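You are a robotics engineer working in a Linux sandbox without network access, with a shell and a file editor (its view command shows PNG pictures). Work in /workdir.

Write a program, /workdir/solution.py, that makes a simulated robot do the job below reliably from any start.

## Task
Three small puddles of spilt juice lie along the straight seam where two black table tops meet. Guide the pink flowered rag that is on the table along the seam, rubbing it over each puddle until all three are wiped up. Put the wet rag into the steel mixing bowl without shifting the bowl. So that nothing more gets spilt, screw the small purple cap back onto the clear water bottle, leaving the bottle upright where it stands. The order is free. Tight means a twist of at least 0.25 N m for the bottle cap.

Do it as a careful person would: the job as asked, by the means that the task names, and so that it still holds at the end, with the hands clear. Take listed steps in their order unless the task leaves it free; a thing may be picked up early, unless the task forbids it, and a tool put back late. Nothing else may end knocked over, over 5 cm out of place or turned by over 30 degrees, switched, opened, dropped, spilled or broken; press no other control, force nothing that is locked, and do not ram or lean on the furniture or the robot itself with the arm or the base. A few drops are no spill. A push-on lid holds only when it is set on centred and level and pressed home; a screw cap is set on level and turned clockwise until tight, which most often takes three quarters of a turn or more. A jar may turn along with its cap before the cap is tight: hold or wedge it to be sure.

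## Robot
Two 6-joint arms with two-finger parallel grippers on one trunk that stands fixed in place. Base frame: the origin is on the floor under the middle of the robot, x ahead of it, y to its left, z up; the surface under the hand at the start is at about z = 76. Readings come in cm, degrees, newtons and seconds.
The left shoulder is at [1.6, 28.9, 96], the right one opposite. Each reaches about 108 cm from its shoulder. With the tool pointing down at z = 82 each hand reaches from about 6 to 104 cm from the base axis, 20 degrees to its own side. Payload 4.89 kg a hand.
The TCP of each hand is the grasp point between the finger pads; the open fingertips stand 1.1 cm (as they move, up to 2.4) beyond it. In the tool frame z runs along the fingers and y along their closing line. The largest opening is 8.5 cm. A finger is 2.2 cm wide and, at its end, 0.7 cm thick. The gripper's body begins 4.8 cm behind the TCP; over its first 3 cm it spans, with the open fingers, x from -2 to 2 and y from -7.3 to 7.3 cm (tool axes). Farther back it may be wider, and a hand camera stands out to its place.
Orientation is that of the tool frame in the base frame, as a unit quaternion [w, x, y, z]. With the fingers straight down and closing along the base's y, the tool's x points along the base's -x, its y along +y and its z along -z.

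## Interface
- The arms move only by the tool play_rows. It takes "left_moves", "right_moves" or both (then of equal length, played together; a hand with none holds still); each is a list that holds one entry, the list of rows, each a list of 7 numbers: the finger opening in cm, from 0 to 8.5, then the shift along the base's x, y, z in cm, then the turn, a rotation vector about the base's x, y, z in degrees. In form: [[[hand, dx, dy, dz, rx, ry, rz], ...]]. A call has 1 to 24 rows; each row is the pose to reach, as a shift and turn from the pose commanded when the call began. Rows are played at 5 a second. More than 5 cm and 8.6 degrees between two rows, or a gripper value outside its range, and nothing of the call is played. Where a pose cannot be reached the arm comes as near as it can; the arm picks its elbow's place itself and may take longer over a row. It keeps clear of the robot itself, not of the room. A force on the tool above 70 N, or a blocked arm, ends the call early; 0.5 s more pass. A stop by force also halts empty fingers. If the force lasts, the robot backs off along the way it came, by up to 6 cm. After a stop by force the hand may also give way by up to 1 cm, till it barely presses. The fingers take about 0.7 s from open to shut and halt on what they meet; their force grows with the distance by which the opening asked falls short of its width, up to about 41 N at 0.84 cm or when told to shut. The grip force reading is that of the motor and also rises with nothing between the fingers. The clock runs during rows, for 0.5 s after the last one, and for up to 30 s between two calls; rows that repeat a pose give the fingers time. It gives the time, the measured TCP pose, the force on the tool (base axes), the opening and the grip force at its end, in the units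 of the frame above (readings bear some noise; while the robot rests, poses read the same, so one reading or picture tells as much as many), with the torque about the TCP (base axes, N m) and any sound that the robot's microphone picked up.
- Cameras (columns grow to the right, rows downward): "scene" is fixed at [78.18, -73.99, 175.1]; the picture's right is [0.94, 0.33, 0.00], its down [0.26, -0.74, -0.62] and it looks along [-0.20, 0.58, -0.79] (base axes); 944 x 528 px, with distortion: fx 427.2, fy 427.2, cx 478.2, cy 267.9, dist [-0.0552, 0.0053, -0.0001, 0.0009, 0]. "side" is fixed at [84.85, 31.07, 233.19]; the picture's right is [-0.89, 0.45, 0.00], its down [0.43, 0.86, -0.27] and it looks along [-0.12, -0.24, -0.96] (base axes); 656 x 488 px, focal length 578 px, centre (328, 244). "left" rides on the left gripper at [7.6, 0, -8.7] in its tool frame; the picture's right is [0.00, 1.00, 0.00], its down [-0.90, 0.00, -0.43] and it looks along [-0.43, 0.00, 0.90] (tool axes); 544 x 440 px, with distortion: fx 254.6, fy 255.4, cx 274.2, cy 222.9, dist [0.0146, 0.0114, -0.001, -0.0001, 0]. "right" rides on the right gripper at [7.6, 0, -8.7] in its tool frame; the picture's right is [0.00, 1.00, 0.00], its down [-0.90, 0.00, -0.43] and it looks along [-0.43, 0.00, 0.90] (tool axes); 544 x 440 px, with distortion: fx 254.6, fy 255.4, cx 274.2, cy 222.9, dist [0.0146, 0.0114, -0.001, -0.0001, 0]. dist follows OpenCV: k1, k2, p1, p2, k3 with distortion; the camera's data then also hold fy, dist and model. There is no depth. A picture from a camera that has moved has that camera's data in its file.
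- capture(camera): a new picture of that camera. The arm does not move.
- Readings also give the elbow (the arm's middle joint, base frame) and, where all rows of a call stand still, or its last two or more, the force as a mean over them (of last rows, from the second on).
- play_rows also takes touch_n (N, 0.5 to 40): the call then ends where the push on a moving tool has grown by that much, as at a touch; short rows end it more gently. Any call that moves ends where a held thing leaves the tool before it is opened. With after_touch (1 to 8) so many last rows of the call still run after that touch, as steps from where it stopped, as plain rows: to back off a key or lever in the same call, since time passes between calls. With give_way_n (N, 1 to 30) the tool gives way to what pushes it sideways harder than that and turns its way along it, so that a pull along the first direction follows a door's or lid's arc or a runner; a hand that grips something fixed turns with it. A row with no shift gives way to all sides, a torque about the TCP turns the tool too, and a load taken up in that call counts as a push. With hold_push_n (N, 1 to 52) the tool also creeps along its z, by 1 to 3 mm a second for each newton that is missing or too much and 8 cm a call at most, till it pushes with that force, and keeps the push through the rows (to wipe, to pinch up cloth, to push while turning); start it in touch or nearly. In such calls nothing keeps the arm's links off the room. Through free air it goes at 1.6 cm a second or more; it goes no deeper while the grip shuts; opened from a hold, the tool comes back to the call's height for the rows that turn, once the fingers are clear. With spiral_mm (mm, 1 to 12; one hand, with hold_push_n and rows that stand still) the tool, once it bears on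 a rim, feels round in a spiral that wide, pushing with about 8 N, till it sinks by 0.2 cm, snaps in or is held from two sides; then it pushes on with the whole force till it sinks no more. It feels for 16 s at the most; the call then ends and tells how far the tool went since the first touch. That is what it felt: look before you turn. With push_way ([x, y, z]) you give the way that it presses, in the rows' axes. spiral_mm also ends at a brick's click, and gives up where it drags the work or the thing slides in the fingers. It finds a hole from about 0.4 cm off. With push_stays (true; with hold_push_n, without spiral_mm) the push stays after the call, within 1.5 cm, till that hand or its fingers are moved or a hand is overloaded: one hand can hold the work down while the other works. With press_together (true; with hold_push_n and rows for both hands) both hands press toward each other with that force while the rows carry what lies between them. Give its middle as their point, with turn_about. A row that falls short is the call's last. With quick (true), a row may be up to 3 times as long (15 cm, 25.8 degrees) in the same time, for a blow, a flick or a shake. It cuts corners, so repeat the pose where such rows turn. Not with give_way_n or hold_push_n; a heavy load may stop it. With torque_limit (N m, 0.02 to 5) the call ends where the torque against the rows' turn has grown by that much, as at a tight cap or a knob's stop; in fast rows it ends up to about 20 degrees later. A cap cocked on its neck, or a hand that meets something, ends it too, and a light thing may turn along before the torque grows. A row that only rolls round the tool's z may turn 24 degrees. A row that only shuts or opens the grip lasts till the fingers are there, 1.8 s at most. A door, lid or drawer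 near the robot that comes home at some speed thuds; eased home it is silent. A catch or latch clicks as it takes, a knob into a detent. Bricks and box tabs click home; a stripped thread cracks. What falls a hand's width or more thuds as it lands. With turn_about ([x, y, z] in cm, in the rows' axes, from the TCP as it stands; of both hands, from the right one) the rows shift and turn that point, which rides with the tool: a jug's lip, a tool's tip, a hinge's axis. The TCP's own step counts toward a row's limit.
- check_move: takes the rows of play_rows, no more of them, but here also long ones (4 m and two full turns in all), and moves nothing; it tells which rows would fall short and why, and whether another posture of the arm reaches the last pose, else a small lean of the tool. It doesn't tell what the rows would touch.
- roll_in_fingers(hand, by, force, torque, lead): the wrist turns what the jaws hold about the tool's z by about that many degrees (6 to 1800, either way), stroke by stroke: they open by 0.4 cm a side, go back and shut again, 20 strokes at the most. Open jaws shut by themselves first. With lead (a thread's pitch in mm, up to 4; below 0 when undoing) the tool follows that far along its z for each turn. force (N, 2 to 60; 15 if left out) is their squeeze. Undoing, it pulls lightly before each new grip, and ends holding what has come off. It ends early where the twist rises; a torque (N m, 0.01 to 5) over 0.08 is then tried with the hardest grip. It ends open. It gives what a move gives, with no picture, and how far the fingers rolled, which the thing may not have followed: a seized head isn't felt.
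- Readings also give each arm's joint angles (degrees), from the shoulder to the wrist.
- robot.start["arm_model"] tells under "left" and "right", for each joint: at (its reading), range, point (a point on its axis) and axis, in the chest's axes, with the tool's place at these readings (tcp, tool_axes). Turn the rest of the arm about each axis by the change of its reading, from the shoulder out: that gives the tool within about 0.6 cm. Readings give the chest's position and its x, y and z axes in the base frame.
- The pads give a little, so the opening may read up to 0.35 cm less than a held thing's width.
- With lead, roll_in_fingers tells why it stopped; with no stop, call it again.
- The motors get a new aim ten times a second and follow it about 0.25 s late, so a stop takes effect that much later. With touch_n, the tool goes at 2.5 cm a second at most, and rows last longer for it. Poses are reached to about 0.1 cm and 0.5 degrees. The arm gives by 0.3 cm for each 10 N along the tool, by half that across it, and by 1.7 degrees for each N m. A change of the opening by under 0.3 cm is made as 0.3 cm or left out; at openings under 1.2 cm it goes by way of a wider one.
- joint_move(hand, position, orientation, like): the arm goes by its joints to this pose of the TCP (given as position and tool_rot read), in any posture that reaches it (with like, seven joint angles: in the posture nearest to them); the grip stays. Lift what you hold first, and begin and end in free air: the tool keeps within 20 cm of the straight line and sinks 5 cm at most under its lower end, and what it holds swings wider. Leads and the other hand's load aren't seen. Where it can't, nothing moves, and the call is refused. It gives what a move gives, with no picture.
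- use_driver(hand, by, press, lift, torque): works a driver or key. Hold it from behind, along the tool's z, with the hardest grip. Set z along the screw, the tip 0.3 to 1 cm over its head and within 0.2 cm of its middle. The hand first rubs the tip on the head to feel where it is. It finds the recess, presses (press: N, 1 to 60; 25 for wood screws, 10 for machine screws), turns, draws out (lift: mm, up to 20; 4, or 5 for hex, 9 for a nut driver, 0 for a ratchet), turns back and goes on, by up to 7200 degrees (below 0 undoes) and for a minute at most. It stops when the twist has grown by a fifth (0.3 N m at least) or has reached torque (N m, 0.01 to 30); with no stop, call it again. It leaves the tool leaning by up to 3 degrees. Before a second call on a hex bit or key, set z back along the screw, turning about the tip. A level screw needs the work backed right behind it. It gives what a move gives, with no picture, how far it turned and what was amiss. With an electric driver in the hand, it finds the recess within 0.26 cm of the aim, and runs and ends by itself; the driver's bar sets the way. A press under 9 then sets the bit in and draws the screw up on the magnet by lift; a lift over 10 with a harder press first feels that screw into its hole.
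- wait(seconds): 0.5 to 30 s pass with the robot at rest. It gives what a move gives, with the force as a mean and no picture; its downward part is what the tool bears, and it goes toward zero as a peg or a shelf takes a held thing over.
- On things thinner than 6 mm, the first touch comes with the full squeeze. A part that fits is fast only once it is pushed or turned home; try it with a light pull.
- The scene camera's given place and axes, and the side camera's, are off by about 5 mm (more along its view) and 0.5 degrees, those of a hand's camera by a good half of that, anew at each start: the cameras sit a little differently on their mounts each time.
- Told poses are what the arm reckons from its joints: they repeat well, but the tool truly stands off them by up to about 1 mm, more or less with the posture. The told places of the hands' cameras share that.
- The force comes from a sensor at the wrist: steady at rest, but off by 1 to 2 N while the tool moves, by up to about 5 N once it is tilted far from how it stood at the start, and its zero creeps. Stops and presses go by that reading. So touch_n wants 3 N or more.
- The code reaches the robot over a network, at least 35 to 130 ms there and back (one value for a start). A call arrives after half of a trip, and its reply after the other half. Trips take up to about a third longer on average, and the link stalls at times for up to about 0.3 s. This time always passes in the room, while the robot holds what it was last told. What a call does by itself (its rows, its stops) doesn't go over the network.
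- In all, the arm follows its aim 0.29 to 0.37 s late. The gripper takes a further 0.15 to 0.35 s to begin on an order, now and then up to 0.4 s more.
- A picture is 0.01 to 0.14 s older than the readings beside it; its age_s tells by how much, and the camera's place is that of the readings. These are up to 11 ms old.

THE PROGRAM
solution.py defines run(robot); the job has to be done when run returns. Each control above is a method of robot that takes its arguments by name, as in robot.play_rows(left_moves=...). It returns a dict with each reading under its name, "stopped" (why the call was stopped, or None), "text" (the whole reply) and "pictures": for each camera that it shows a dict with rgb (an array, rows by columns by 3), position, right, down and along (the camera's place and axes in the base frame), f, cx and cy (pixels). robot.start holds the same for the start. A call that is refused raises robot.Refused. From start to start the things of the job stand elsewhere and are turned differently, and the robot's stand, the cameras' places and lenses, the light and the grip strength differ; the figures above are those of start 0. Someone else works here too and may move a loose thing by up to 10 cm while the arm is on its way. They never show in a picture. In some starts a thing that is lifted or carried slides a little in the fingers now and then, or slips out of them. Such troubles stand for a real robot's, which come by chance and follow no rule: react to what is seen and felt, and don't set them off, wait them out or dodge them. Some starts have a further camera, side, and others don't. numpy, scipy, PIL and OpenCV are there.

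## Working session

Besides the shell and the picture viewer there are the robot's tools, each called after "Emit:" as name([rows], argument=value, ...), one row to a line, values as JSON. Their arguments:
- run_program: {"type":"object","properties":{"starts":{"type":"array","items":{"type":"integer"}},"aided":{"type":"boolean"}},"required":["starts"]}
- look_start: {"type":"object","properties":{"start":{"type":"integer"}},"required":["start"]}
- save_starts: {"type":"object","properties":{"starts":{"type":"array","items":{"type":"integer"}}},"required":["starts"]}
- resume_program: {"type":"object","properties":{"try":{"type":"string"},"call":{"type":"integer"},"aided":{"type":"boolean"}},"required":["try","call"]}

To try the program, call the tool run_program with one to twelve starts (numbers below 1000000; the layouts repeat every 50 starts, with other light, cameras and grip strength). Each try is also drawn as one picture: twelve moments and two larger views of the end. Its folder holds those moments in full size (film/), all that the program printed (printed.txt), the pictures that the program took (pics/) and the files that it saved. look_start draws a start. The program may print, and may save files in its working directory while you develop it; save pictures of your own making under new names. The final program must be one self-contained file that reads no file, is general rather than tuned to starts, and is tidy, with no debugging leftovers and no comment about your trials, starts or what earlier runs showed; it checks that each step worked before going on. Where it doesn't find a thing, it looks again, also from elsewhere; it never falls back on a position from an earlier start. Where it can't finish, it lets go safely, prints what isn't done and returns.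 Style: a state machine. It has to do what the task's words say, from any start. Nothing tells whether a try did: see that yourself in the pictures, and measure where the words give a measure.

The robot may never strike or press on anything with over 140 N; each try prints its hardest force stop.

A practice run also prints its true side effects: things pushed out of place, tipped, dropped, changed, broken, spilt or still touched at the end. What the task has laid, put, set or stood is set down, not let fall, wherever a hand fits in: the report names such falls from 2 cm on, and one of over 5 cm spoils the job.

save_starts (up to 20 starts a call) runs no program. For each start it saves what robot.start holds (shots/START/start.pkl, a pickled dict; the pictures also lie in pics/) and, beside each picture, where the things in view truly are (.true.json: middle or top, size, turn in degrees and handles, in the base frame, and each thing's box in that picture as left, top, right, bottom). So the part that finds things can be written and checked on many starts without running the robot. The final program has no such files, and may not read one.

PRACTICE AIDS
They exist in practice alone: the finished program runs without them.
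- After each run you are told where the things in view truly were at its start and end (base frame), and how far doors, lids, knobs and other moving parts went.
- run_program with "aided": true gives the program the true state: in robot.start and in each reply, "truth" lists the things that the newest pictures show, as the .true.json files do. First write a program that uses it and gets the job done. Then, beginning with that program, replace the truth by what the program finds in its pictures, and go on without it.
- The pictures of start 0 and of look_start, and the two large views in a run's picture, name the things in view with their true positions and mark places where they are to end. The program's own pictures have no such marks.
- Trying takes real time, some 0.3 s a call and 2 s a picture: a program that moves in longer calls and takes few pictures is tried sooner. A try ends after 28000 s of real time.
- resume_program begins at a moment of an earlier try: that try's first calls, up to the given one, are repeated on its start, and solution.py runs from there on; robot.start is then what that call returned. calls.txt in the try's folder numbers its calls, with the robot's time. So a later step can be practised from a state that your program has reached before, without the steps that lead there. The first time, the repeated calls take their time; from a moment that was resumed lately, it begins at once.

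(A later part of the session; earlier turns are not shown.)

```bash
cd /workdir && sed -n 1,400p dev/src/e_job.py
```

```text
# ---------------------------------------------------------------- the job

class State(enum.Enum):
    """Each state is carried out by the Job's method of the same name, which returns the next state."""
    SURVEY = enum.auto()
    FIND_BOTTLE = enum.auto()
    UNCAP_BOTTLE = enum.auto()
    FIND_CAP = enum.auto()
    SHIFT_CAP = enum.auto()
    ROLL_CAP = enum.auto()
    TAKE_CAP = enum.auto()
    AIM_CAP = enum.auto()
    RETURN_CAP = enum.auto()
    SEAT_CAP = enum.auto()
    LIFT_CAP = enum.auto()
    START_THREAD = enum.auto()
    RUN_DOWN = enum.auto()
    TIGHTEN = enum.auto()
    CHECK_CAP = enum.auto()
    FIND_RAG = enum.auto()
    TAKE_RAG = enum.auto()
    WIPE = enum.auto()
    CHECK_SEAM = enum.auto()
    STOW_RAG = enum.auto()
    CHECK_BOWL = enum.auto()
    DONE = enum.auto()


RAG_STATES = (State.FIND_RAG, State.TAKE_RAG, State.WIPE, State.CHECK_SEAM, State.STOW_RAG, State.CHECK_BOWL)
MOST_VISITS = 15
FRONT_YAW = 90.0                # the hand camera is then on the bottle's free side, toward the middle of the table
NECK_SPREAD = (0.05, 0.09)      # how far the neck may be from the axis that the hand camera makes out
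NECK_PLAY = 0.11                # how far off centre the cap still slips over it
LEAN_BACK = -55.0               # how far a hand leans to begin rolling the cap over
TIGHT = 0.25


class Job:
    def __init__(self, robot):
        self.robot = robot
        reading = dict(robot.start)
        self.left, self.right = Arm(robot, "left", reading), Arm(robot, "right", reading)
        for arm in (self.left, self.right):
            self.other(arm).linkage.neighbour = arm.linkage.balls(*arm.linkage.rest)
        self.fixed = [name for name in robot.start["pictures"] if name not in ("left", "right")]
        self.visits = collections.Counter()
        self.todo = {"screw": "the cap is not screwed tight onto the bottle", "wipe": "the puddles are not wiped up",
                     "stow": "the rag is not in the bowl"}
        self.views = []
        self.puddles = self.rag = self.bowl = self.bucket = self.cap = self.bottle = None
        self.quarters = 0                       # quarter turns that the cap needs to lie on its mouth
        self.not_bottle, self.not_cap = [], []  # places that are not worth another look
        self.blocked = []                       # (place, yaw) where a hand didn't get at the cap
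        self.table = TABLE                      # the table's height as the left hand feels it
        self.sight_error = np.zeros(2)          # how far off its camera sees the bottle, in the tool frame
        self.mouth = None                       # the held cap's mouth in the tool frame
        self.taken = None                       # that mouth when the cap was taken: as felt, and as seen
        self.turned = None                      # how far the cap has been screwed on, once it is on its thread

    def run(self):
        state = State.SURVEY
        while state is not State.DONE:
            self.visits[state] += 1
            try:
                if self.visits[state] > MOST_VISITS:
                    raise Stuck("it failed again and again")
                state = getattr(self, state.name.lower())()
            except Slipped:
                print(f"Something slipped out of the fingers at {state.name}; looking for it.")
                self.robot.wait(seconds=2)
                state = State.FIND_RAG if state in RAG_STATES else State.FIND_BOTTLE
            except (Stuck, self.robot.Refused) as trouble:
                print(f"Giving up at {state.name}: {trouble}.")
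                self.let_go()
                state = State.DONE if state in RAG_STATES or self.bowl is None else State.FIND_RAG
        print("Not done: " + "; ".join(self.todo.values()) + "." if self.todo else "The job is done.")

    # ------------------------------------------------------------ shared steps

    def look(self, *cameras):
        return [View(self.robot.capture(camera=name)["pictures"][name]) for name in cameras]

    def look_ahead(self, arm):
        """The views from a hand and of the whole scene, which also tell whether the bowl has been moved."""
        views = self.look(arm.side, "scene")
        bowl = find_bowl(views)
        self.bowl = self.bowl if bowl is None else bowl
        return views

    @property
    def obstacles(self):
        things = (Obstacle(self.bucket, BUCKET_RADIUS + 1, BUCKET_HEIGHT + 0.5, taper=6.5),
                  Obstacle(self.bucket, 9.0, BUCKET_HEIGHT + 3),
                  Obstacle(self.bowl, BOWL_RADIUS + 0.3, BOWL_HEIGHT, taper=4.0),
                  Obstacle(self.bottle, BOTTLE_RADIUS, BOTTLE_HEIGHT))
        return [thing for thing in things if thing.place is not None]

    def room(self, arm, place, tool):
        """The arm's least gap to the tall things when its fingertips are on the table at a place."""
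        carton = [] if self.bottle is None else [Obstacle(self.bottle + 34 * heading(FRONT_YAW)[:2], 30.0, 28.0)]
        return arm.linkage.clearance(on_table(place, tool), tool, self.obstacles + carton)

    def send(self, arm, position, rotation, step=4.5, lowest=27):
        arm.travel(position, rotation, self.obstacles, step, lowest)

    def park(self, arm):
        self.send(arm, *arm.linkage.rest, lowest=32)

    def other(self, arm):
        return self.right if arm is self.left else self.left

    def free_hands(self):
        """Open the hands that are empty and raise them to where their cameras see more."""
        for arm in (self.left, self.right):
            if arm.opening < 5.2 and not arm.load:
                arm.grip(5.2)
            if arm.position[2] < TABLE + 26:
                arm.fly(drawn_back(arm.position, arm.rotation, 27), arm.rotation)

    def search(self, finder, what, views, arms):
        """Find a thing in the views or else from one lookout after another."""
        found = finder(views)
        for arm, (ahead, inward), yaw in itertools.product(arms, ((45, 25), (68, 25), (68, 0), (45, 0)), (0, 90)):
            if found is not None:
                break
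            self.park(self.other(arm))
            base = arm.linkage.base
            self.send(arm, at(base + [ahead, -inward * np.sign(base[1])], TABLE + 40), pointing(yaw))
            found = finder(self.look(arm.side, *self.fixed))
        if found is None:
            raise Stuck(f"{what} can't be found")
        return found

    def best_grip(self, arm, place, leans, yaws, room):
        """The least leaning hand pose that has so much room over a place on the table, or None."""
        if self.bowl is not None and np.linalg.norm(place - self.bowl) < 6:
            return min(map(pointing, yaws), key=lambda tool: tool[:2, 0] @ (place - self.bowl))
        for lean in leans:
            options = [(self.room(arm, place, tool), tool)
                       for tool in (pointing(yaw, side) for yaw in yaws for side in {lean, -abs(lean)})]
            gap, tool = max(options, key=lambda option: min(option[0], room + 3))
            if gap > room:
                return tool
        return None

    def put_down(self, arm, position, rotation, lowest=27):
        """Carry the load to a pose, lower it until it or the fingers touch, and leave it there."""
        self.send(arm, position + [0, 0, 2.0], rotation, step=3.0, lowest=lowest)
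        if not arm.feel(position - [0, 0, 1.5], step=0.25):
            raise Stuck("there is nothing to put the load down on")
        arm.grip(5.2)
        arm.rise(6)

    def let_go(self):
        """Put whatever the hands hold back where it was taken, and clear them."""
        for arm in (self.left, self.right):
            try:
                if arm.load:
                    self.put_down(arm, arm.load.position, arm.load.rotation)
                elif arm.width > arm.opening + 0.5:
                    arm.grip(min(arm.width + 1.0, 8.5))
                self.park(arm)
            except (Slipped, Stuck, self.robot.Refused) as trouble:
                print(f"The {arm.side} hand can't be cleared: {trouble!r}")

    # ------------------------------------------------------------ states: looking round

    def survey(self):
        views = [View(picture) for picture in self.robot.start["pictures"].values()]
        self.bucket = find_bucket(views)
        self.park(self.left)
        self.park(self.right)
        self.views = views + self.look("left", "right", "scene")
        self.bucket = find_bucket(self.views)
        self.puddles = find_puddles(self.views)
        self.bowl = self.search(find_bowl, "the bowl", self.views, [self.right, self.left])
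        DEBUG("survey", self.bucket, self.bowl, self.puddles)
        return State.FIND_BOTTLE

    def find_bottle(self):
        """Find the bottle, then go on from wherever the cap is."""
        arm = self.left
        if self.visits[State.FIND_BOTTLE] > 1:
            self.free_hands()
            self.views = self.look("left", *self.fixed)
        self.bottle = self.search(lambda views: find_bottle(views, self.not_bottle), "the bottle", self.views, [arm])
        if arm.load:
            return State.AIM_CAP
        self.send(arm, at(self.bottle - 14 * heading(FRONT_YAW)[:2], TABLE + 36), pointing(FRONT_YAW))
        view, = self.look("left")
        seen = find_bottle([view], self.not_bottle)
        DEBUG("bottle", self.bottle, seen)
        if seen is None:
            self.not_bottle.append(self.bottle)
            return State.FIND_BOTTLE
        self.bottle = seen
        if wears_cap(view, seen):
            return State.UNCAP_BOTTLE if self.turned is None else State.RUN_DOWN
        self.turned = None
        return State.FIND_CAP

    def find_cap(self):
        def likeliest(views):
            self.views = views
            return next((place for place in find_caps(views)
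                         if all(np.linalg.norm(place - wrong) > 2 for wrong in self.not_cap)), None)

        self.free_hands()
        self.quarters = 0
        self.cap = self.search(likeliest, "the cap", self.look("left", "right", *self.fixed), [self.left, self.right])
        return State.SHIFT_CAP if self.upright_yaw(self.cap, 2.5) is None else State.TAKE_CAP

    # ------------------------------------------------------------ states: fetching the cap

    def yaws_tried(self, place):
        return [yaw for blocked, yaw in self.blocked if np.linalg.norm(place - blocked) < 3]

    def upright_yaw(self, place, room):
        """A yaw from which the left hand can turn a quarter round upright over a place, or None."""
        if self.yaws_tried(place):
            return None
        return next((yaw for yaw in (0, -45, 45, 80, -90)
                     if all(self.room(self.left, place, pointing(yaw + more)) > room for more in (0, 45, 90))), None)

    def rolling_hand(self, place, room):
        """An arm and a yaw at which it can lean to both sides over a place, or None."""
        for yaw, arm in itertools.product((-30, 0, -60, 30, 60, -90, 90), (self.right, self.left)):
            if all(self.room(arm, place, pointing(yaw, lean)) > room for lean in (LEAN_BACK, LEAN_BACK + 90, 0)):
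                return arm, yaw
        return None

    def free_spots(self):
        """Bare places on the table, among the things known to be on it; roomy ones near the cap come first."""
        points = grid(WORK_AREA, 0.5, TABLE)
        known = [place for place in (self.bowl, self.bucket, self.bottle, self.cap) if place is not None]
        known += [] if self.puddles is None else list(self.puddles)
        corners = cv2.convexHull(np.round((np.array(known) - points[0, 0, :2]) / 0.5).astype(np.int32))
        among = cv2.dilate(cv2.fillConvexPoly(np.zeros(points.shape[:2], np.uint8), corners, 1), disc(14))
        bare = np.any([bare_table(view, points) for view in self.views], 0)
        bare |= np.linalg.norm(points[..., :2] - self.cap, axis=-1) < 2 * CAP_RADIUS
        bare &= np.linalg.norm(points[..., :2] - self.bowl, axis=-1) > BOWL_RADIUS
        margin = 0.5 * cv2.distanceTransform(bare.astype(np.uint8), cv2.DIST_L2, 5) * among
        spots, margin = points[::4, ::4, :2].reshape(-1, 2), margin[::4, ::4].ravel()
        order = np.lexsort((np.linalg.norm(spots - self.cap, axis=1), margin < 7.5))
        return spots[order[margin[order] > 5.5]]

    def approach_cap(self, arm, tool):
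        """Bring the open hand close over the cap; False if it is not there or the way to it has changed."""
        self.park(self.other(arm))
        arm.opening = 5.2
        self.send(arm, drawn_back(self.cap, tool, 27), tool)
        bowl = self.bowl
        if not self.sight_cap(self.look_ahead(arm)[0], 3.5):
            if self.yaws_tried(self.cap):
                self.not_cap.append(self.cap)
            self.blocked.append((self.cap, yaw_of(tool)))
            return False
        if np.linalg.norm(self.bowl - bowl) > 2:
            return False
        arm.fly(at(self.cap, TABLE + 1) - 7 * tool[:, 2], tool)
        return self.sight_cap(*self.look(arm.side), 2.0)

    def sight_cap(self, view, within):
        """Take the cap's place and how it lies from a view; False if that doesn't show it within such a distance."""
        near = [place for place in find_caps([view]) if np.linalg.norm(place - self.cap) < within]
        DEBUG("cap seen", self.cap, near)
        if near:
            self.cap, self.quarters = near[0], self.quarters or quarter_turns(view, near[0])
        return bool(near)

    def grasp_cap(self, arm, tool, leeway):
        """Feel for the table beside the cap and, if it is met within the leeway, shut the fingers."""
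        aim = on_table(self.cap, tool)
        clear = arm.move(aim + [0, 0, 3], tool, step=1.0, touch_n=6) and not arm.feel(aim + [0, 0, 0.75], step=0.5)
        if clear and not arm.feel(aim - [0, 0, 1.2], step=0.2):
            return False
        DEBUG("table felt", arm.position[2] - aim[2])
        too_high = arm.position[2] - aim[2]
        if too_high < leeway:
            self.table = arm.position[2] - 2.0
            arm.play((0, 0, 0.42))
            if self.pinch_cap(arm):
                self.not_cap.clear()
                return True
        if too_high > 0.35:
            self.blocked.append((self.cap, yaw_of(tool)))
        return False

    @staticmethod
    def pinch_cap(arm, least_width=CAP_HEIGHT):
        arm.grip(0)
        if not arm.hold(least_width - 0.25, 2 * CAP_RADIUS + 0.4):
            arm.grip(5.2)
        return arm.load is not None

    def shift_cap(self):
        """Move the cap to where there is room to roll it over or, if it lies on its mouth, to take it upright."""
        yaws = sorted(range(-90, 166, 15), key=abs)
        untried = [yaw for yaw in yaws if all(20 < (yaw - tried) % 180 < 160 for tried in self.yaws_tried(self.cap))]
        for room, arm in itertools.product((2.5, 0.7), (self.right, self.left)):
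            tool = self.best_grip(arm, self.cap, (0, 10, 20, 35, -45), untried or yaws, room)
            if tool is not None:
                break
        else:
            print("Something like the cap lies where no hand can get at it.")
            self.not_cap.append(self.cap)
            return State.FIND_CAP
        if not self.approach_cap(arm, tool):
            return State.FIND_CAP
        yaw, next_step = yaw_of(tool), self.rolling_hand if self.quarters else self.upright_yaw
        turns = [turn([0, 0, other - yaw]) @ tool for other in sorted(yaws[::2], key=lambda other: abs(other - yaw))]
        for spot in self.free_spots():
            if next_step(spot, 3.5) is not None:
                end = next((end for end in turns if self.room(arm, spot, end) > 3.5), None)
                if end is not None:
                    break
        else:
            raise Stuck("there is no free place for the cap")
        DEBUG("shift", arm.side, self.cap, yaw, spot, self.quarters)
        if not self.grasp_cap(arm, tool, leeway=2.3):
            return State.FIND_CAP
        arm.fly(drawn_back(self.cap, tool, 6), tool, step=3.0)
        self.put_down(arm, on_table(spot, end) + [0, 0, 0.4], end, lowest=6)
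        self.cap = spot
        return State.ROLL_CAP if self.quarters else State.TAKE_CAP

    def roll_cap(self):
        """Roll the cap a quarter turn toward its mouth by leaning the hand that holds it, or line it up for that."""
        place, hand = self.cap, self.rolling_hand(self.cap, 3.0)
        if hand is None:
            return State.SHIFT_CAP
        arm, yaw = hand
        back = pointing(yaw, LEAN_BACK)
        DEBUG("roll", arm.side, place, yaw, self.quarters)
        self.park(self.other(arm))
        self.send(arm, at(place, TABLE + 27), pointing(yaw))
        if not (self.approach_cap(arm, back) and self.grasp_cap(arm, back, leeway=1.0)):
            return State.FIND_CAP
        middle = CAP_RADIUS if self.quarters == 1 else CAP_HEIGHT / 2
        held = (at(self.cap, TABLE + middle) - arm.position) @ arm.rotation
        if arm.width < 1.5 * CAP_RADIUS:
            end = pointing(yaw - np.copysign(90, yaw))
        else:
            end, self.quarters = pointing(yaw, LEAN_BACK + 90), self.quarters - 1
        self.put_down(arm, at(place - end[:2] @ held, on_table(place, end)[2] + 0.4), end, lowest=6)
        self.send(arm, at(place, TABLE + 27), pointing(yaw), lowest=6)
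        self.cap = place
        return State.ROLL_CAP if self.quarters else State.FIND_CAP

    def take_cap(self):
        """Grasp the cap twice, crosswise, which centres it in the hand."""
        arm, yaw = self.left, self.upright_yaw(self.cap, 2.0)
        if yaw is None or not self.approach_cap(arm, pointing(yaw)):
            return State.FIND_CAP
        if self.quarters:
            return State.SHIFT_CAP
        if not self.grasp_cap(arm, pointing(yaw), leeway=0.35):
            return State.FIND_CAP
        middle = arm.position + 1.7 * arm.rotation[:, 2]
        place = at(middle, arm.position[2])
        arm.grip(4.2)
        arm.move(place, pointing(yaw + 90))
        arm.settle(place, pointing(yaw + 90), within=0.08)
        if not self.pinch_cap(arm):
            return State.FIND_CAP
        if arm.width < 1.5 * CAP_RADIUS:
            arm.grip(5.2)
            self.quarters = 1
            return State.SHIFT_CAP
        self.mouth = np.array([(middle - arm.position) @ arm.rotation[:, 0], 0, arm.position[2] - self.table])
        seen = fit_held_cap(*self.look("left"), arm.position, arm.rotation)
        if seen is None:
            return State.RETURN_CAP
        self.taken = self.mouth, seen
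        arm.rise(4, step=2.0)
        return State.AIM_CAP

    def return_cap(self):
        """Put the cap down again, to take it anew."""
        self.put_down(self.left, self.left.load.position, self.left.load.rotation)
        return State.FIND_CAP

    def uncap_bottle(self):
        """Take hold of a cap that has slipped onto the neck, where it may lie askew."""
        arm = self.left
        if not self.sight_bottle(TABLE + BOTTLE_HEIGHT + 5):
            return State.FIND_BOTTLE
        arm.fly(*self.over_cap(FRONT_YAW, 1.2))
        arm.feel(arm.position - [0, 0, 2.0], step=0.3)
        if not self.pinch_cap(arm, 2 * CAP_RADIUS):
            return State.FIND_BOTTLE
        arm.load = arm.load._replace(position=at(self.cap, TABLE + 3.2))
        self.mouth = None
        return State.LIFT_CAP

    # ------------------------------------------------------------ states: screwing the cap on

    def follow_cap(self, view):
        """Take note of any slide of the cap in the fingers; False if it no longer sits well enough."""
        seen = fit_held_cap(view, self.left.position, self.left.rotation)
```

```bash
cd /workdir && sed -n '401,$p' dev/src/e_job.py
```

```text
        DEBUG("held", seen, self.taken[1], self.mouth)
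        if seen is None:
            return False
        slide = (seen - self.taken[1]) * [1, 0, 1]
        doubt = 1 / (1 + (np.linalg.norm(slide) / 0.25) ** 4)   # a change of light mimics a small slide
        self.mouth = self.taken[0] + (1 - doubt) * slide
        return abs(self.mouth[0]) < 0.5 and 1.1 < self.mouth[2] < 2.85

    def sight_bottle(self, height):
        """Find the bottle's axis from several yaws, which cancels the error in the hand camera's mounting."""
        arm = self.left
        self.send(arm, at(self.bottle - 4 * heading(FRONT_YAW)[:2], height), pointing(FRONT_YAW), step=3.5)
        guess = fit_bottle(*self.look("left"), self.bottle)
        if guess is None:
            return False
        equations, places = [], []
        for yaw in FRONT_YAW + np.array([-70, -25, 25, 70]):
            arm.fly(at(guess, height), pointing(yaw))
            place = fit_bottle(*self.look("left"), guess)
            DEBUG("fit", yaw, place)
            if place is not None:
                equations.append(np.c_[np.eye(2), pointing(yaw)[:2, :2]])
                places.append(place)
        if len(places) < 3:
            return False
        equations, places = np.vstack(equations), np.concatenate(places)
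        solution = np.linalg.lstsq(equations, places, rcond=None)[0]
        DEBUG("axis", solution, equations @ solution - places, self.mouth, self.table)
        if abs(equations @ solution - places).max() > 0.2:
            return False
        self.bottle, self.sight_error = solution[:2], solution[2:]
        return True

    def bottle_seen(self, view):
        """Where a single close view puts the bottle, or None."""
        error = self.left.rotation[:2, :2] @ self.sight_error
        place = fit_bottle(view, self.bottle + error)
        DEBUG("bottle seen", None if place is None else place - error - self.bottle)
        return None if place is None else place - error

    def aim_cap(self):
        if not self.sight_bottle(self.table + BOTTLE_HEIGHT + max(self.mouth[2], 2.4) + 1.0):
            return State.FIND_BOTTLE
        return State.SEAT_CAP if self.follow_cap(*self.look("left")) else State.RETURN_CAP

    def seat_cap(self):
        """Lower the cap onto the neck. Where it lands on the rim, try the likeliest place not yet tried."""
        arm, tool = self.left, pointing(FRONT_YAW + 40)
        rim = self.table + BOTTLE_HEIGHT
        places = grid(around(self.bottle, 0.6), 0.01, rim)[..., :2]
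        belief = np.exp(-np.linalg.norm((places - self.bottle) / NECK_SPREAD, axis=-1))
        for _ in range(20):
            target, _ = best_cell(cv2.filter2D(belief, -1, disc(NECK_PLAY / 0.01).astype(float)), places)
            over = at(target, rim + 0.4) - tool @ self.mouth
            arm.move(over, tool)
            arm.settle(over, tool)
            touched = arm.feel(arm.position - [0, 0, 1.8], step=0.1)
            view, = self.look("left")
            sits_well, bottle = self.follow_cap(view), self.bottle_seen(view)
            good_try = touched and sits_well and bottle is not None and np.linalg.norm(bottle - self.bottle) < 0.5
            mouth = arm.position + arm.rotation @ self.mouth
            DEBUG("peck", target - self.bottle, mouth - at(self.bottle, rim), touched)
            if good_try and abs(rim - SEAT_DEPTH - mouth[2]) < 0.3:
                self.cap_caught(mouth[:2])
                return State.START_THREAD
            if not good_try or mouth[2] < rim - 0.4:
                return State.LIFT_CAP
            arm.rise(max(rim - mouth[2], 0) + 0.4, step=0.5)
            belief *= 1 - 0.9 * np.exp(-(np.linalg.norm(places - mouth[:2], axis=-1) / NECK_PLAY) ** 4)
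        return State.RETURN_CAP

    def cap_caught(self, place):
        """The cap is on its thread, so it must not be carried off any more: the bottle would come along."""
        self.bottle, self.turned, self.left.load = place, 0.0, None

    def lift_cap(self):
        """Lift the cap clear of the neck. If the bottle rises too, set it down again and leave the cap on it."""
        arm, lift = self.left, 2.2
        before = self.bottle_seen(*self.look("left"))
        before = self.bottle if before is None else before
        arm.rise(lift, step=0.5)
        view, = self.look("left")
        sits_well = self.mouth is not None and self.follow_cap(view)
        standing = self.bottle_seen(view)
        view.origin[2] -= lift
        hanging = self.bottle_seen(view)
        misses = [np.inf if place is None else np.linalg.norm(place - before) for place in (standing, hanging)]
        DEBUG("lifted", misses)
        if misses[1] > min(misses[0], 0.6):
            return State.AIM_CAP if sits_well else State.RETURN_CAP
        self.cap_caught(hanging)
        arm.feel(arm.position - [0, 0, lift + 0.5], step=0.2)
        arm.grip(3.8)
        arm.fly(*self.over_cap(arm.yaw, 0.45))
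        return State.RUN_DOWN

    def over_cap(self, yaw, gap):
        """The pose that has the fingertips a little above the cap on the bottle."""
        top = self.table + BOTTLE_HEIGHT - SEAT_DEPTH + CAP_HEIGHT
        return self.left.linkage.within_reach(at(self.bottle, top + FINGERTIPS + gap), pointing(yaw))

    def start_thread(self):
        """Turn the held cap into its thread. If it binds so soon, it is askew and is turned back for another go."""
        arm, before = self.left, self.left.yaw
        force = float(np.clip(0.4 * arm.read("grip_force"), 6, 12))
        pivot = (arm.rotation @ self.mouth).tolist()
        arm.push(force, rows=8)
        if not arm.play(rotate=(0, 0, -80), rows=16, hold_push_n=force, torque_limit=0.15, turn_about=pivot):
            arm.play(rotate=(0, 0, FRONT_YAW + 70 - arm.yaw), rows=20, hold_push_n=force, turn_about=pivot)
            return State.START_THREAD
        self.turned = before - arm.yaw
        arm.push(1.5, rows=6)
        arm.grip(3.8)
        arm.fly(*self.over_cap(arm.yaw, 0.45))
        return State.RUN_DOWN

    def touch_cap(self, yaw):
        """Set the shut fingertips on the middle of the cap's top; False if it isn't where it should be."""
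        arm = self.left
        arm.fly(*self.over_cap(yaw, 0.4))
        if arm.opening > 0:
            arm.grip(0)
        bottle = self.bottle_seen(*self.look("left"))
        if bottle is None or arm.width > 0.7:
            return False
        if np.linalg.norm(bottle - self.bottle) > 0.35:
            self.bottle = bottle
        over = self.over_cap(yaw, 0.4)
        arm.settle(*over, within=0.08)
        touched = arm.feel(arm.position - [0, 0, 1.2], step=0.15)
        DEBUG("top", arm.position[2] - over[0][2] + 0.4)
        return touched and arm.position[2] > over[0][2] - 0.9

    def press(self, force):
        """Press straight down on the cap, taking the lean out of the bending arm; False if the cap gives way."""
        arm, height = self.left, self.left.position[2]
        give = 0.04     # cm per N
        for _ in range(9):
            push = arm.read("contact_force")[2]
            if push > force - 2.5 or arm.position[2] < height - 0.4:
                break
            depth = give * min(force - push, 18)
            lean = np.degrees(np.cross(arm.rotation[:, 2], [0, 0, -1]))
            arm.play(at(self.bottle - arm.fingertips[:2], -depth), lean, rows=3, turn_about=[0, 0, -FINGERTIPS])
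            if depth > 0.4:
                give = min(depth / max(arm.read("contact_force")[2] - push, 1.0), 0.065)
        return arm.read("contact_force")[2] > force - 5

    def twist_cap(self, force, angle, step, twist):
        """Turn the cap clockwise under the fingertips, whose push keeps the bottle from turning on the table.

        Returns whether the twist was reached, or None where the fingertips got no footing on the cap.
        """
        arm, reached = self.left, None
        if self.touch_cap(FRONT_YAW + angle / 2) and self.press(force):
            before = arm.yaw
            arm.play(rotate=(0, 0, -angle), rows=round(angle / step), torque_limit=twist)
            reached = "torque" in (arm.reading["stopped"] or "")
            self.turned += before - arm.yaw
        DEBUG("twist", force, twist, reached, self.turned)
        clear = self.over_cap(arm.yaw, 0.45)
        for _ in range(10):
            if arm.position[2] < clear[0][2] - 0.2:
                arm.move(*clear, step=0.3)
        return reached

    def run_down(self):
        snug = self.twist_cap(force=30, angle=140, step=6, twist=0.11)
        if snug is None:
            return State.FIND_BOTTLE
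        return State.TIGHTEN if snug or self.turned > 450 else State.RUN_DOWN

    def tighten(self):
        twist = TIGHT + max(0.1 - 0.02 * self.visits[State.TIGHTEN], 0.04)
        tight = self.twist_cap(force=61, angle=24, step=4, twist=twist)
        if tight is None:
            return State.FIND_BOTTLE
        if not tight:
            return State.RUN_DOWN
        print(f"After {self.turned:.0f} degrees the cap withstands a twist of {twist:.2f} N m.")
        return State.CHECK_CAP

    def check_cap(self):
        arm = self.left
        arm.fly(arm.position - 3 * heading(FRONT_YAW) + [0, 0, 0.3], pointing(FRONT_YAW))
        arm.grip(5.2)
        view, = self.look("left")
        if self.bottle_seen(view) is None or not wears_cap(view, self.bottle):
            return State.FIND_BOTTLE
        del self.todo["screw"]
        arm.fly(arm.position - 8 * heading(FRONT_YAW), arm.rotation)
        return State.FIND_RAG

    # ------------------------------------------------------------ states: the rag

    def find_rag(self):
        arm = self.right
        self.free_hands()
        self.park(self.left)
        arm.grip(6.0)
        views = self.look("right", *self.fixed)
        if self.puddles is None:
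            self.puddles = self.search(find_puddles, "the puddles", views, [arm])
        self.rag = self.search(find_rag, "the rag", views, [arm, self.left])
        return State.TAKE_RAG

    def take_rag(self):
        """Pinch the rag up near its middle."""
        arm = self.right
        self.park(self.left)
        self.send(arm, at(self.rag - [4, 0], TABLE + 26), pointing(0))
        view = self.look_ahead(arm)[0]
        in_bowl = rag_in_bowl(view, self.bowl)
        places = rag_grips(view) if in_bowl is None else [in_bowl]
        if not places:
            return State.FIND_RAG
        for place in places:
            tool = self.best_grip(arm, place, (0, 10, 20), (0, 45, 90, 135, -45, -90), 2.0)
            if tool is not None:
                break
        else:
            raise Stuck("the rag lies where the hand can't get at it")
        self.send(arm, at(place, TABLE + 9), tool)
        purple = self.look("right")[0].sample(grid(around(place, 3), 0.3, TABLE + 1.5))[..., 0]
        if np.mean(purple > 0.07) < 0.45:
            return State.FIND_RAG
        arm.move(at(place, TABLE + 6), tool)
        arm.move(at(place, TABLE), step=1.0, touch_n=4)
        arm.push(6, rows=4)
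        arm.opening = 0
        arm.push(6, rows=8)
        if not arm.hold(0.12, 2.5):
            arm.grip(6.0)
            return State.FIND_RAG
        arm.fly(at(place, TABLE + 27), tool, step=3.0)
        return State.WIPE if "wipe" in self.todo and self.visits[State.CHECK_SEAM] < 3 else State.STOW_RAG

    def seam(self):
        """The ends of a stroke over all the puddles, the far one first, and the way across it to the left."""
        way = unit(self.puddles[-1] - self.puddles[0])
        return np.array([self.puddles[-1] + 7 * way, self.puddles[0] - 6 * way]), np.array([-way[1], way[0]])

    def wipe(self):
        arm, tool = self.right, pointing(90)
        ends, across = self.seam()
        self.send(arm, at(ends[0], TABLE + 27), tool)
        self.look_ahead(arm)
        gaps = {lane: min(self.room(arm, place + lane * across, tool) for place in np.linspace(*ends, 8))
                for lane in np.arange(-3, 1.6, 0.5)}
        lanes = [lane for lane, gap in gaps.items() if gap > (4.5 if lane > 0 else 1.5)]
        DEBUG("lanes", gaps)
        if not lanes:
            raise Stuck("there is no room for the hand along the seam")
        for stroke, wish in enumerate((0, 0, -1.5, 1.5, -1.5, 1.5, 0, 0)):
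            lane = min(lanes, key=lambda free: abs(free - wish))
            start, end = (ends[::-1] if stroke % 2 else ends) + lane * across
            if stroke == 0:
                arm.fly(at(start, TABLE + 5.5), tool, step=3.5)
                arm.move(at(start, TABLE), step=1.0, touch_n=4)
            for place in (start, end):
                if np.linalg.norm(place - arm.position[:2]) > 0.7:
                    arm.move(at(place, arm.position[2]), step=1.5, hold_push_n=8)
        arm.fly(at(arm.position, TABLE + 27), tool, step=3.5)
        return State.CHECK_SEAM

    def check_seam(self):
        ends, across = self.seam()
        for yaw, aside in ((0, 17), (0, 27), (90, 14), (0, -24)):
            self.send(self.right, at(ends.mean(0) + aside * across, TABLE + 35), pointing(yaw))
            left = juice_left(*self.look("right"), self.puddles)
            if left is not None:
                break
        DEBUG("juice left", left)
        if left is not None and left < 0.5:
            del self.todo["wipe"]
        return State.WIPE if "wipe" in self.todo and self.visits[State.CHECK_SEAM] < 3 else State.STOW_RAG

    def stow_rag(self):
        arm, tool = self.right, pointing(90)
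        for height in (33, 26):
            self.send(arm, at(self.bowl, TABLE + height), tool, step=3.5)
            bowl = self.search(find_bowl, "the bowl", self.look("right", "scene"), [arm])
            moved, self.bowl = np.linalg.norm(bowl - self.bowl), bowl
            if moved > 1.5:
                return State.STOW_RAG
        arm.move(at(self.bowl, TABLE + 7), tool, step=2.0, touch_n=4)
        arm.grip(5.0)
        arm.fly(at(self.bowl, TABLE + 20), tool, step=3.0)
        return State.CHECK_BOWL

    def check_bowl(self):
        arm = self.right
        arm.opening = 8.5
        self.send(arm, at(self.bowl + 8 * heading(90)[:2], TABLE + 36), pointing(90))
        view = self.look_ahead(arm)[0]
        if rag_in_bowl(view, self.bowl) is None or rag_over_rim(view, self.bowl):
            return State.FIND_RAG
        del self.todo["stow"]
        return State.DONE


def run(robot):
    Job(robot).run()
```

```bash
cd /workdir && ls runs | tail -15 && d=$(ls -d runs/045_start68*) && ls $d && grep -n -E '=====|held|peck|lifted|top|twist|bottle seen|STOP' $d/log.txt | head -80; grep -n 'top' runs/045_start67*/log.txt | head
```

```text
043_start49
043_start6
044_start20
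045_start62
045_start63
045_start64
045_start65
045_start66
045_start67
045_start68
045_start69
045_start70
045_start71
045_start72
045_start73
calls.txt
film
film.png
log.txt
pics
printed.txt
solution.py
1:===== survey
12:===== find_bottle
18:===== find_cap
23:===== shift_cap
39:[20] 25.7 r 10x[5.2, -0.04, -0.02, -1.96, 0.0, 0.0, 0.0] {'touch_n': 3} -> [57.07, 26.71, 78.03] yaw 14.9 lean [0.1, -0.1] F [0.0, -0.3, 1.0] T [0.03, -0.01, 0.01] w 5.25 g 0.3 STOP stopped in row 6 (right hand): the force on the tool changed by as much as was asked; the commanded pose now l
47:[26] 35.4 r 14x[0.0, 0.05, 0.05, -3.49, 0.0, 0.0, 0.0] {'touch_n': 3} -> [45.04, 27.01, 78.44] yaw 15.1 lean [0.5, 0.1] F [0.1, -0.2, 0.9] T [0.04, -0.01, 0.03] w 3.04 g 34.1 STOP stopped in row 11 (right hand): the force on the tool changed by as much as was asked; the commanded pose now 
50:===== take_cap
66:[38] 54.8 l 10x[5.2, -0.04, 0.03, -1.96, 0.0, 0.0, 0.0] {'touch_n': 3} -> [45.21, 26.95, 78.04] yaw -0.1 lean [-0.2, 0.1] F [0.5, 0.0, 0.4] T [0.01, 0.04, 0.01] w 5.25 g 0.4 STOP stopped in row 6 (left hand): the force on the tool changed by as much as was asked; the commanded pose now li
75:===== aim_cap
100:held [-0.195 -0.139  2.59 ] [-0.245 -0.189  2.822] [-0.02  0.    2.4 ]
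101:===== seat_cap
103:[60] 90.7 l 18x[0.0, 0.0, 0.0, -1.8, 0.0, 0.0, 0.0] {'touch_n': 3} -> [87.26, 46.1, 100.78] yaw 129.9 lean [-0.3, 0.1] F [0.4, 0.3, 1.1] T [-0.05, 0.02, 0.01] w 3.04 g 33.7 STOP stopped in row 18 (left hand): the force on the tool changed by as much as was asked; the commanded pose now l
105:held [-0.173 -0.174  2.529] [-0.245 -0.189  2.822] [0.002 0.    2.296]
107:bottle seen [ 0.092 -0.04 ]
108:peck [ 0. -0.] [-0.007 -0.009 -0.961] True
109:===== start_thread
115:===== run_down
120:bottle seen [-1.13   0.793]
122:[71] 111.7 l 9x[0.0, 0.0, 0.0, -1.2, 0.0, 0.0, 0.0] {'touch_n': 3} -> [86.25, 46.85, 102.39] yaw 160.2 lean [-0.2, -0.4] F [0.0, 0.4, 1.1] T [-0.06, 0.03, 0.0] w 0.0 g 23.8 STOP stopped in row 7 (left hand): the force on the tool changed by as much as was asked; the commanded pose now li
123:top -0.05000000000001703
127:twist 30 0.11 False 219.5802475056303
132:===== run_down
136:bottle seen [0.04  0.089]
137:[81] 134.6 l 9x[0.0, 0.0, 0.0, -1.2, 0.0, 0.0, 0.0] {'touch_n': 3} -> [86.15, 46.88, 102.22] yaw 160.4 lean [-0.0, -0.2] F [0.1, 0.2, 1.1] T [-0.01, -0.01, 0.03] w 0.0 g 24.2 STOP stopped in row 8 (left hand): the force on the tool changed by as much as was asked; the commanded pose now li
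138:top -0.22000000000001874
141:[84] 139.4 l 23x[0.0, 0.0, 0.0, 0.0, 0.0, 0.0, -140.0] {'torque_limit': 0.11} -> [86.25, 46.87, 102.19] yaw 127.2 lean [0.3, 0.4] F [0.6, 0.0, 2.9] T [-0.06, 0.03, 0.0] w 0.0 g 24.1 STOP stopped in row 8 (left hand): the torque grew by the amount asked; the commanded pose is now the measured one
142:twist 30 0.11 True 252.81802357941953
144:===== tighten
148:bottle seen [0.226 0.083]
150:[89] 146.1 l 9x[0.0, 0.0, 0.0, -1.2, 0.0, 0.0, 0.0] {'touch_n': 3} -> [86.18, 46.87, 102.17] yaw 102.1 lean [-0.2, -0.0] F [0.3, 0.0, 1.4] T [-0.01, 0.04, -0.01] w 0.0 g 24.5 STOP stopped in row 8 (left hand): the force on the tool changed by as much as was asked; the commanded pose now li
151:top -0.2700000000000159
156:[94] 153.1 l 6x[0.0, 0.0, 0.0, 0.0, 0.0, 0.0, -24.0] {'torque_limit': 0.33} -> [86.29, 46.94, 102.16] yaw 94.5 lean [0.1, 0.3] F [-0.4, -0.3, 5.0] T [-0.05, 0.01, -0.03] w 0.0 g 23.9 STOP stopped in row 3 (left hand): the torque grew by the amount asked; the commanded pose is now the measured one
157:twist 61 0.33 True 260.4496124608459
160:===== check_cap
165:bottle seen [0.259 0.086]
168:===== find_rag
176:===== take_rag
189:[115] 178.7 r 7x[6.0, -0.04, 0.04, -6.02, 0.0, 0.0, 0.0] {'touch_n': 4} -> [90.53, -36.47, 78.02] yaw -0.2 lean [-0.0, -0.3] F [-0.2, -0.2, 2.6] T [0.02, -0.02, 0.0] w 6.08 g 0.7 STOP stopped in row 6 (right hand): the force on the tool changed by as much as was asked; the commanded pose now l
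193:===== wipe
200:[123] 198.1 r 6x[0.0, 0.07, 0.0, -5.53, 0.0, 0.0, 0.0] {'touch_n': 4} -> [74.7, -31.19, 79.59] yaw 89.8 lean [0.1, -0.1] F [0.4, 0.3, 1.7] T [-0.01, 0.04, -0.02] w 0.29 g 34.1 STOP stopped in row 4 (right hand): the force on the tool changed by as much as was asked; the commanded pose now l
215:===== check_seam
220:===== stow_rag
232:===== check_bowl
39:[20] 26.7 r 11x[5.2, 0.0, 0.01, -2.01, 0.0, 0.0, 0.0] {'touch_n': 3} -> [62.15, 21.7, 78.01] yaw -0.0 lean [-0.1, -0.1] F [-0.3, 0.5, 2.0] T [-0.08, -0.04, 0.01] w 5.2 g 0.1 STOP stopped in row 6 (right hand): the force on the tool changed by as much as was asked; the commanded pose now l
47:[26] 36.1 r 15x[0.0, 0.06, 0.04, -3.52, 0.0, 0.0, 0.0] {'touch_n': 3} -> [52.99, 15.01, 78.44] yaw -0.0 lean [0.1, 0.0] F [-0.4, -0.2, 1.1] T [0.05, -0.07, 0.01] w 3.13 g 40.0 STOP stopped in row 11 (right hand): the force on the tool changed by as much as was asked; the commanded pose now 
66:[38] 54.5 l 10x[5.2, -0.02, 0.0, -1.94, 0.0, 0.0, 0.0] {'touch_n': 3} -> [52.72, 14.98, 78.04] yaw 0.0 lean [0.2, -0.1] F [0.4, 0.4, 0.7] T [-0.04, 0.06, 0.01] w 5.24 g 0.1 STOP stopped in row 6 (left hand): the force on the tool changed by as much as was asked; the commanded pose now li
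105:[62] 91.2 l 18x[0.0, 0.0, 0.0, -1.8, 0.0, 0.0, 0.0] {'touch_n': 3} -> [92.16, 40.89, 101.57] yaw 130.3 lean [-0.0, -0.1] F [-0.6, -2.0, 0.5] T [0.29, -0.06, 0.01] w 2.99 g 40.2 STOP stopped in row 9 (left hand): the force on the tool changed by as much as was asked; the commanded pose now li
113:[66] 97.8 l 18x[0.0, 0.0, 0.0, -1.8, 0.0, 0.0, 0.0] {'touch_n': 3} -> [92.22, 41.01, 100.75] yaw 129.8 lean [-0.0, -0.1] F [-1.0, -0.8, 0.1] T [0.09, -0.13, 0.01] w 2.99 g 39.7 STOP stopped in row 18 (left hand): the force on the tool changed by as much as was asked; the commanded pose now l
132:[77] 118.2 l 9x[0.0, 0.0, 0.0, -1.2, 0.0, 0.0, 0.0] {'touch_n': 3} -> [92.15, 41.1, 102.44] yaw 160.0 lean [0.0, 0.1] F [-0.4, -1.1, -0.3] T [0.15, -0.07, 0.02] w 0.0 g 30.1 STOP stopped in row 7 (left hand): the force on the tool changed by as much as was asked; the commanded pose now li
133:top -1.9872992140790302e-14
147:[87] 138.2 l 9x[0.0, 0.0, 0.0, -1.2, 0.0, 0.0, 0.0] {'touch_n': 3} -> [92.1, 41.05, 102.3] yaw 160.1 lean [-0.2, -0.1] F [-0.6, -0.6, 0.4] T [0.08, -0.08, 0.0] w 0.0 g 30.2 STOP stopped in row 7 (left hand): the force on the tool changed by as much as was asked; the commanded pose now li
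148:top -0.14000000000002044
151:[90] 142.8 l 23x[0.0, 0.0, 0.0, 0.0, 0.0, 0.0, -140.0] {'torque_limit': 0.11} -> [92.2, 41.11, 102.22] yaw 129.1 lean [0.7, 0.4] F [-0.5, -1.5, 3.5] T [0.22, -0.13, -0.02] w 0.0 g 30.1 STOP stopped in row 7 (left hand): the torque grew by the amount asked; the commanded pose is now the measured one
```

```bash
cd /workdir && cat dev/src/z_debug.py && cat dev/sum.sh && cat dev/ed.py
```

```text
# ======== development footer
np.set_printoptions(suppress=True, precision=3, linewidth=250)
_log = open("log.txt", "w")
def DEBUG(*a):
    print(*a, file=_log, flush=True)
class _Spy:
    def __init__(s, r):
        s.r, s.start, s.Refused, s.n = r, r.start, r.Refused, 0
    def capture(s, camera):
        o = s.r.capture(camera=camera); s.n += 1
        DEBUG(f"[{s.n}] capture {camera}", *[(t['name'][:12], t['centre'], t.get('yaw'), t.get('tilt')) for t in o.get('truth', []) if t['name'][:3] in ('spa', 'ste', 'wat', 'bot')])
        return o
    def wait(s, **k):
        s.n += 1
        return s.r.wait(**k)
    def play_rows(s, **k):
        o = s.r.play_rows(**k); s.n += 1
        h = 'left' if 'left_moves' in k else 'right'; rows = k[h + '_moves'][0]
        R = Rotation.from_quat(np.roll(o[h + '_tool_rot'], -1)).as_matrix()
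        DEBUG(f"[{s.n}] {o['time_s']:.1f} {h[0]} {len(rows)}x{np.round(rows[-1], 2).tolist()}", {a: b for a, b in k.items() if 'moves' not in a} or '', '->', o[h + '_position'],
              f"yaw {np.degrees(np.arctan2(-R[1, 0], -R[0, 0])):.1f} lean {np.round(np.degrees(R[:2, 2]), 1).tolist()} F", o[h + '_contact_force'], 'T', o[h + '_ft_torque'], 'w', o[h + '_width'], 'g', o[h + '_grip_force'],
              'STOP ' + o['stopped'][:110] if o['stopped'] else '', *[(a, b) for a, b in o.items() if 'sound' in a and b],
              *[l for l in o['text'].split('\n') if 'short' in l or 'hear' in l or 'sound' in l])
        return o
def _wrap(name):
    f = getattr(Job, name)
    def g(self):
        DEBUG('=====', name)
        return f(self)
    setattr(Job, name, g)
for _s in State:
    if hasattr(Job, _s.name.lower()): _wrap(_s.name.lower())
#!/bin/bash
for d in /workdir/runs/$1_*; do echo; echo $d; grep -E "=====|^shift|^roll|^upturned|FORCED|table felt|bottle cap|STOP|short by|${2:-zzzz}" $d/log.txt | sed -E "s/.*\('bottle cap', ([^)]*)\).*/cap \1/; s/.*-> (\[[^]]*\]).*STOP (.{30}).*/STOP \1 \2/" | grep -v 'STOP .*stopped in row' | uniq | cut -c1-110 | tr '\n' '|' | sed 's/=====/\n/g'; done
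def sub(path, old, new, count=1):
    s=open(path).read()
    assert s.count(old)==count, (path, old, s.count(old))
    open(path,'w').write(s.replace(old,new))
def between(path,a,b,new):
    s=open(path).read(); i=s.index(a); j=len(s) if b is None else s.index(b,i); open(path,'w').write(s[:i]+new+s[j:])
A,B,C,D,E=['/workdir/dev/src/'+n+'.py' for n in ('a_head','b_vision','c_fit','d_arm','e_job')]
```

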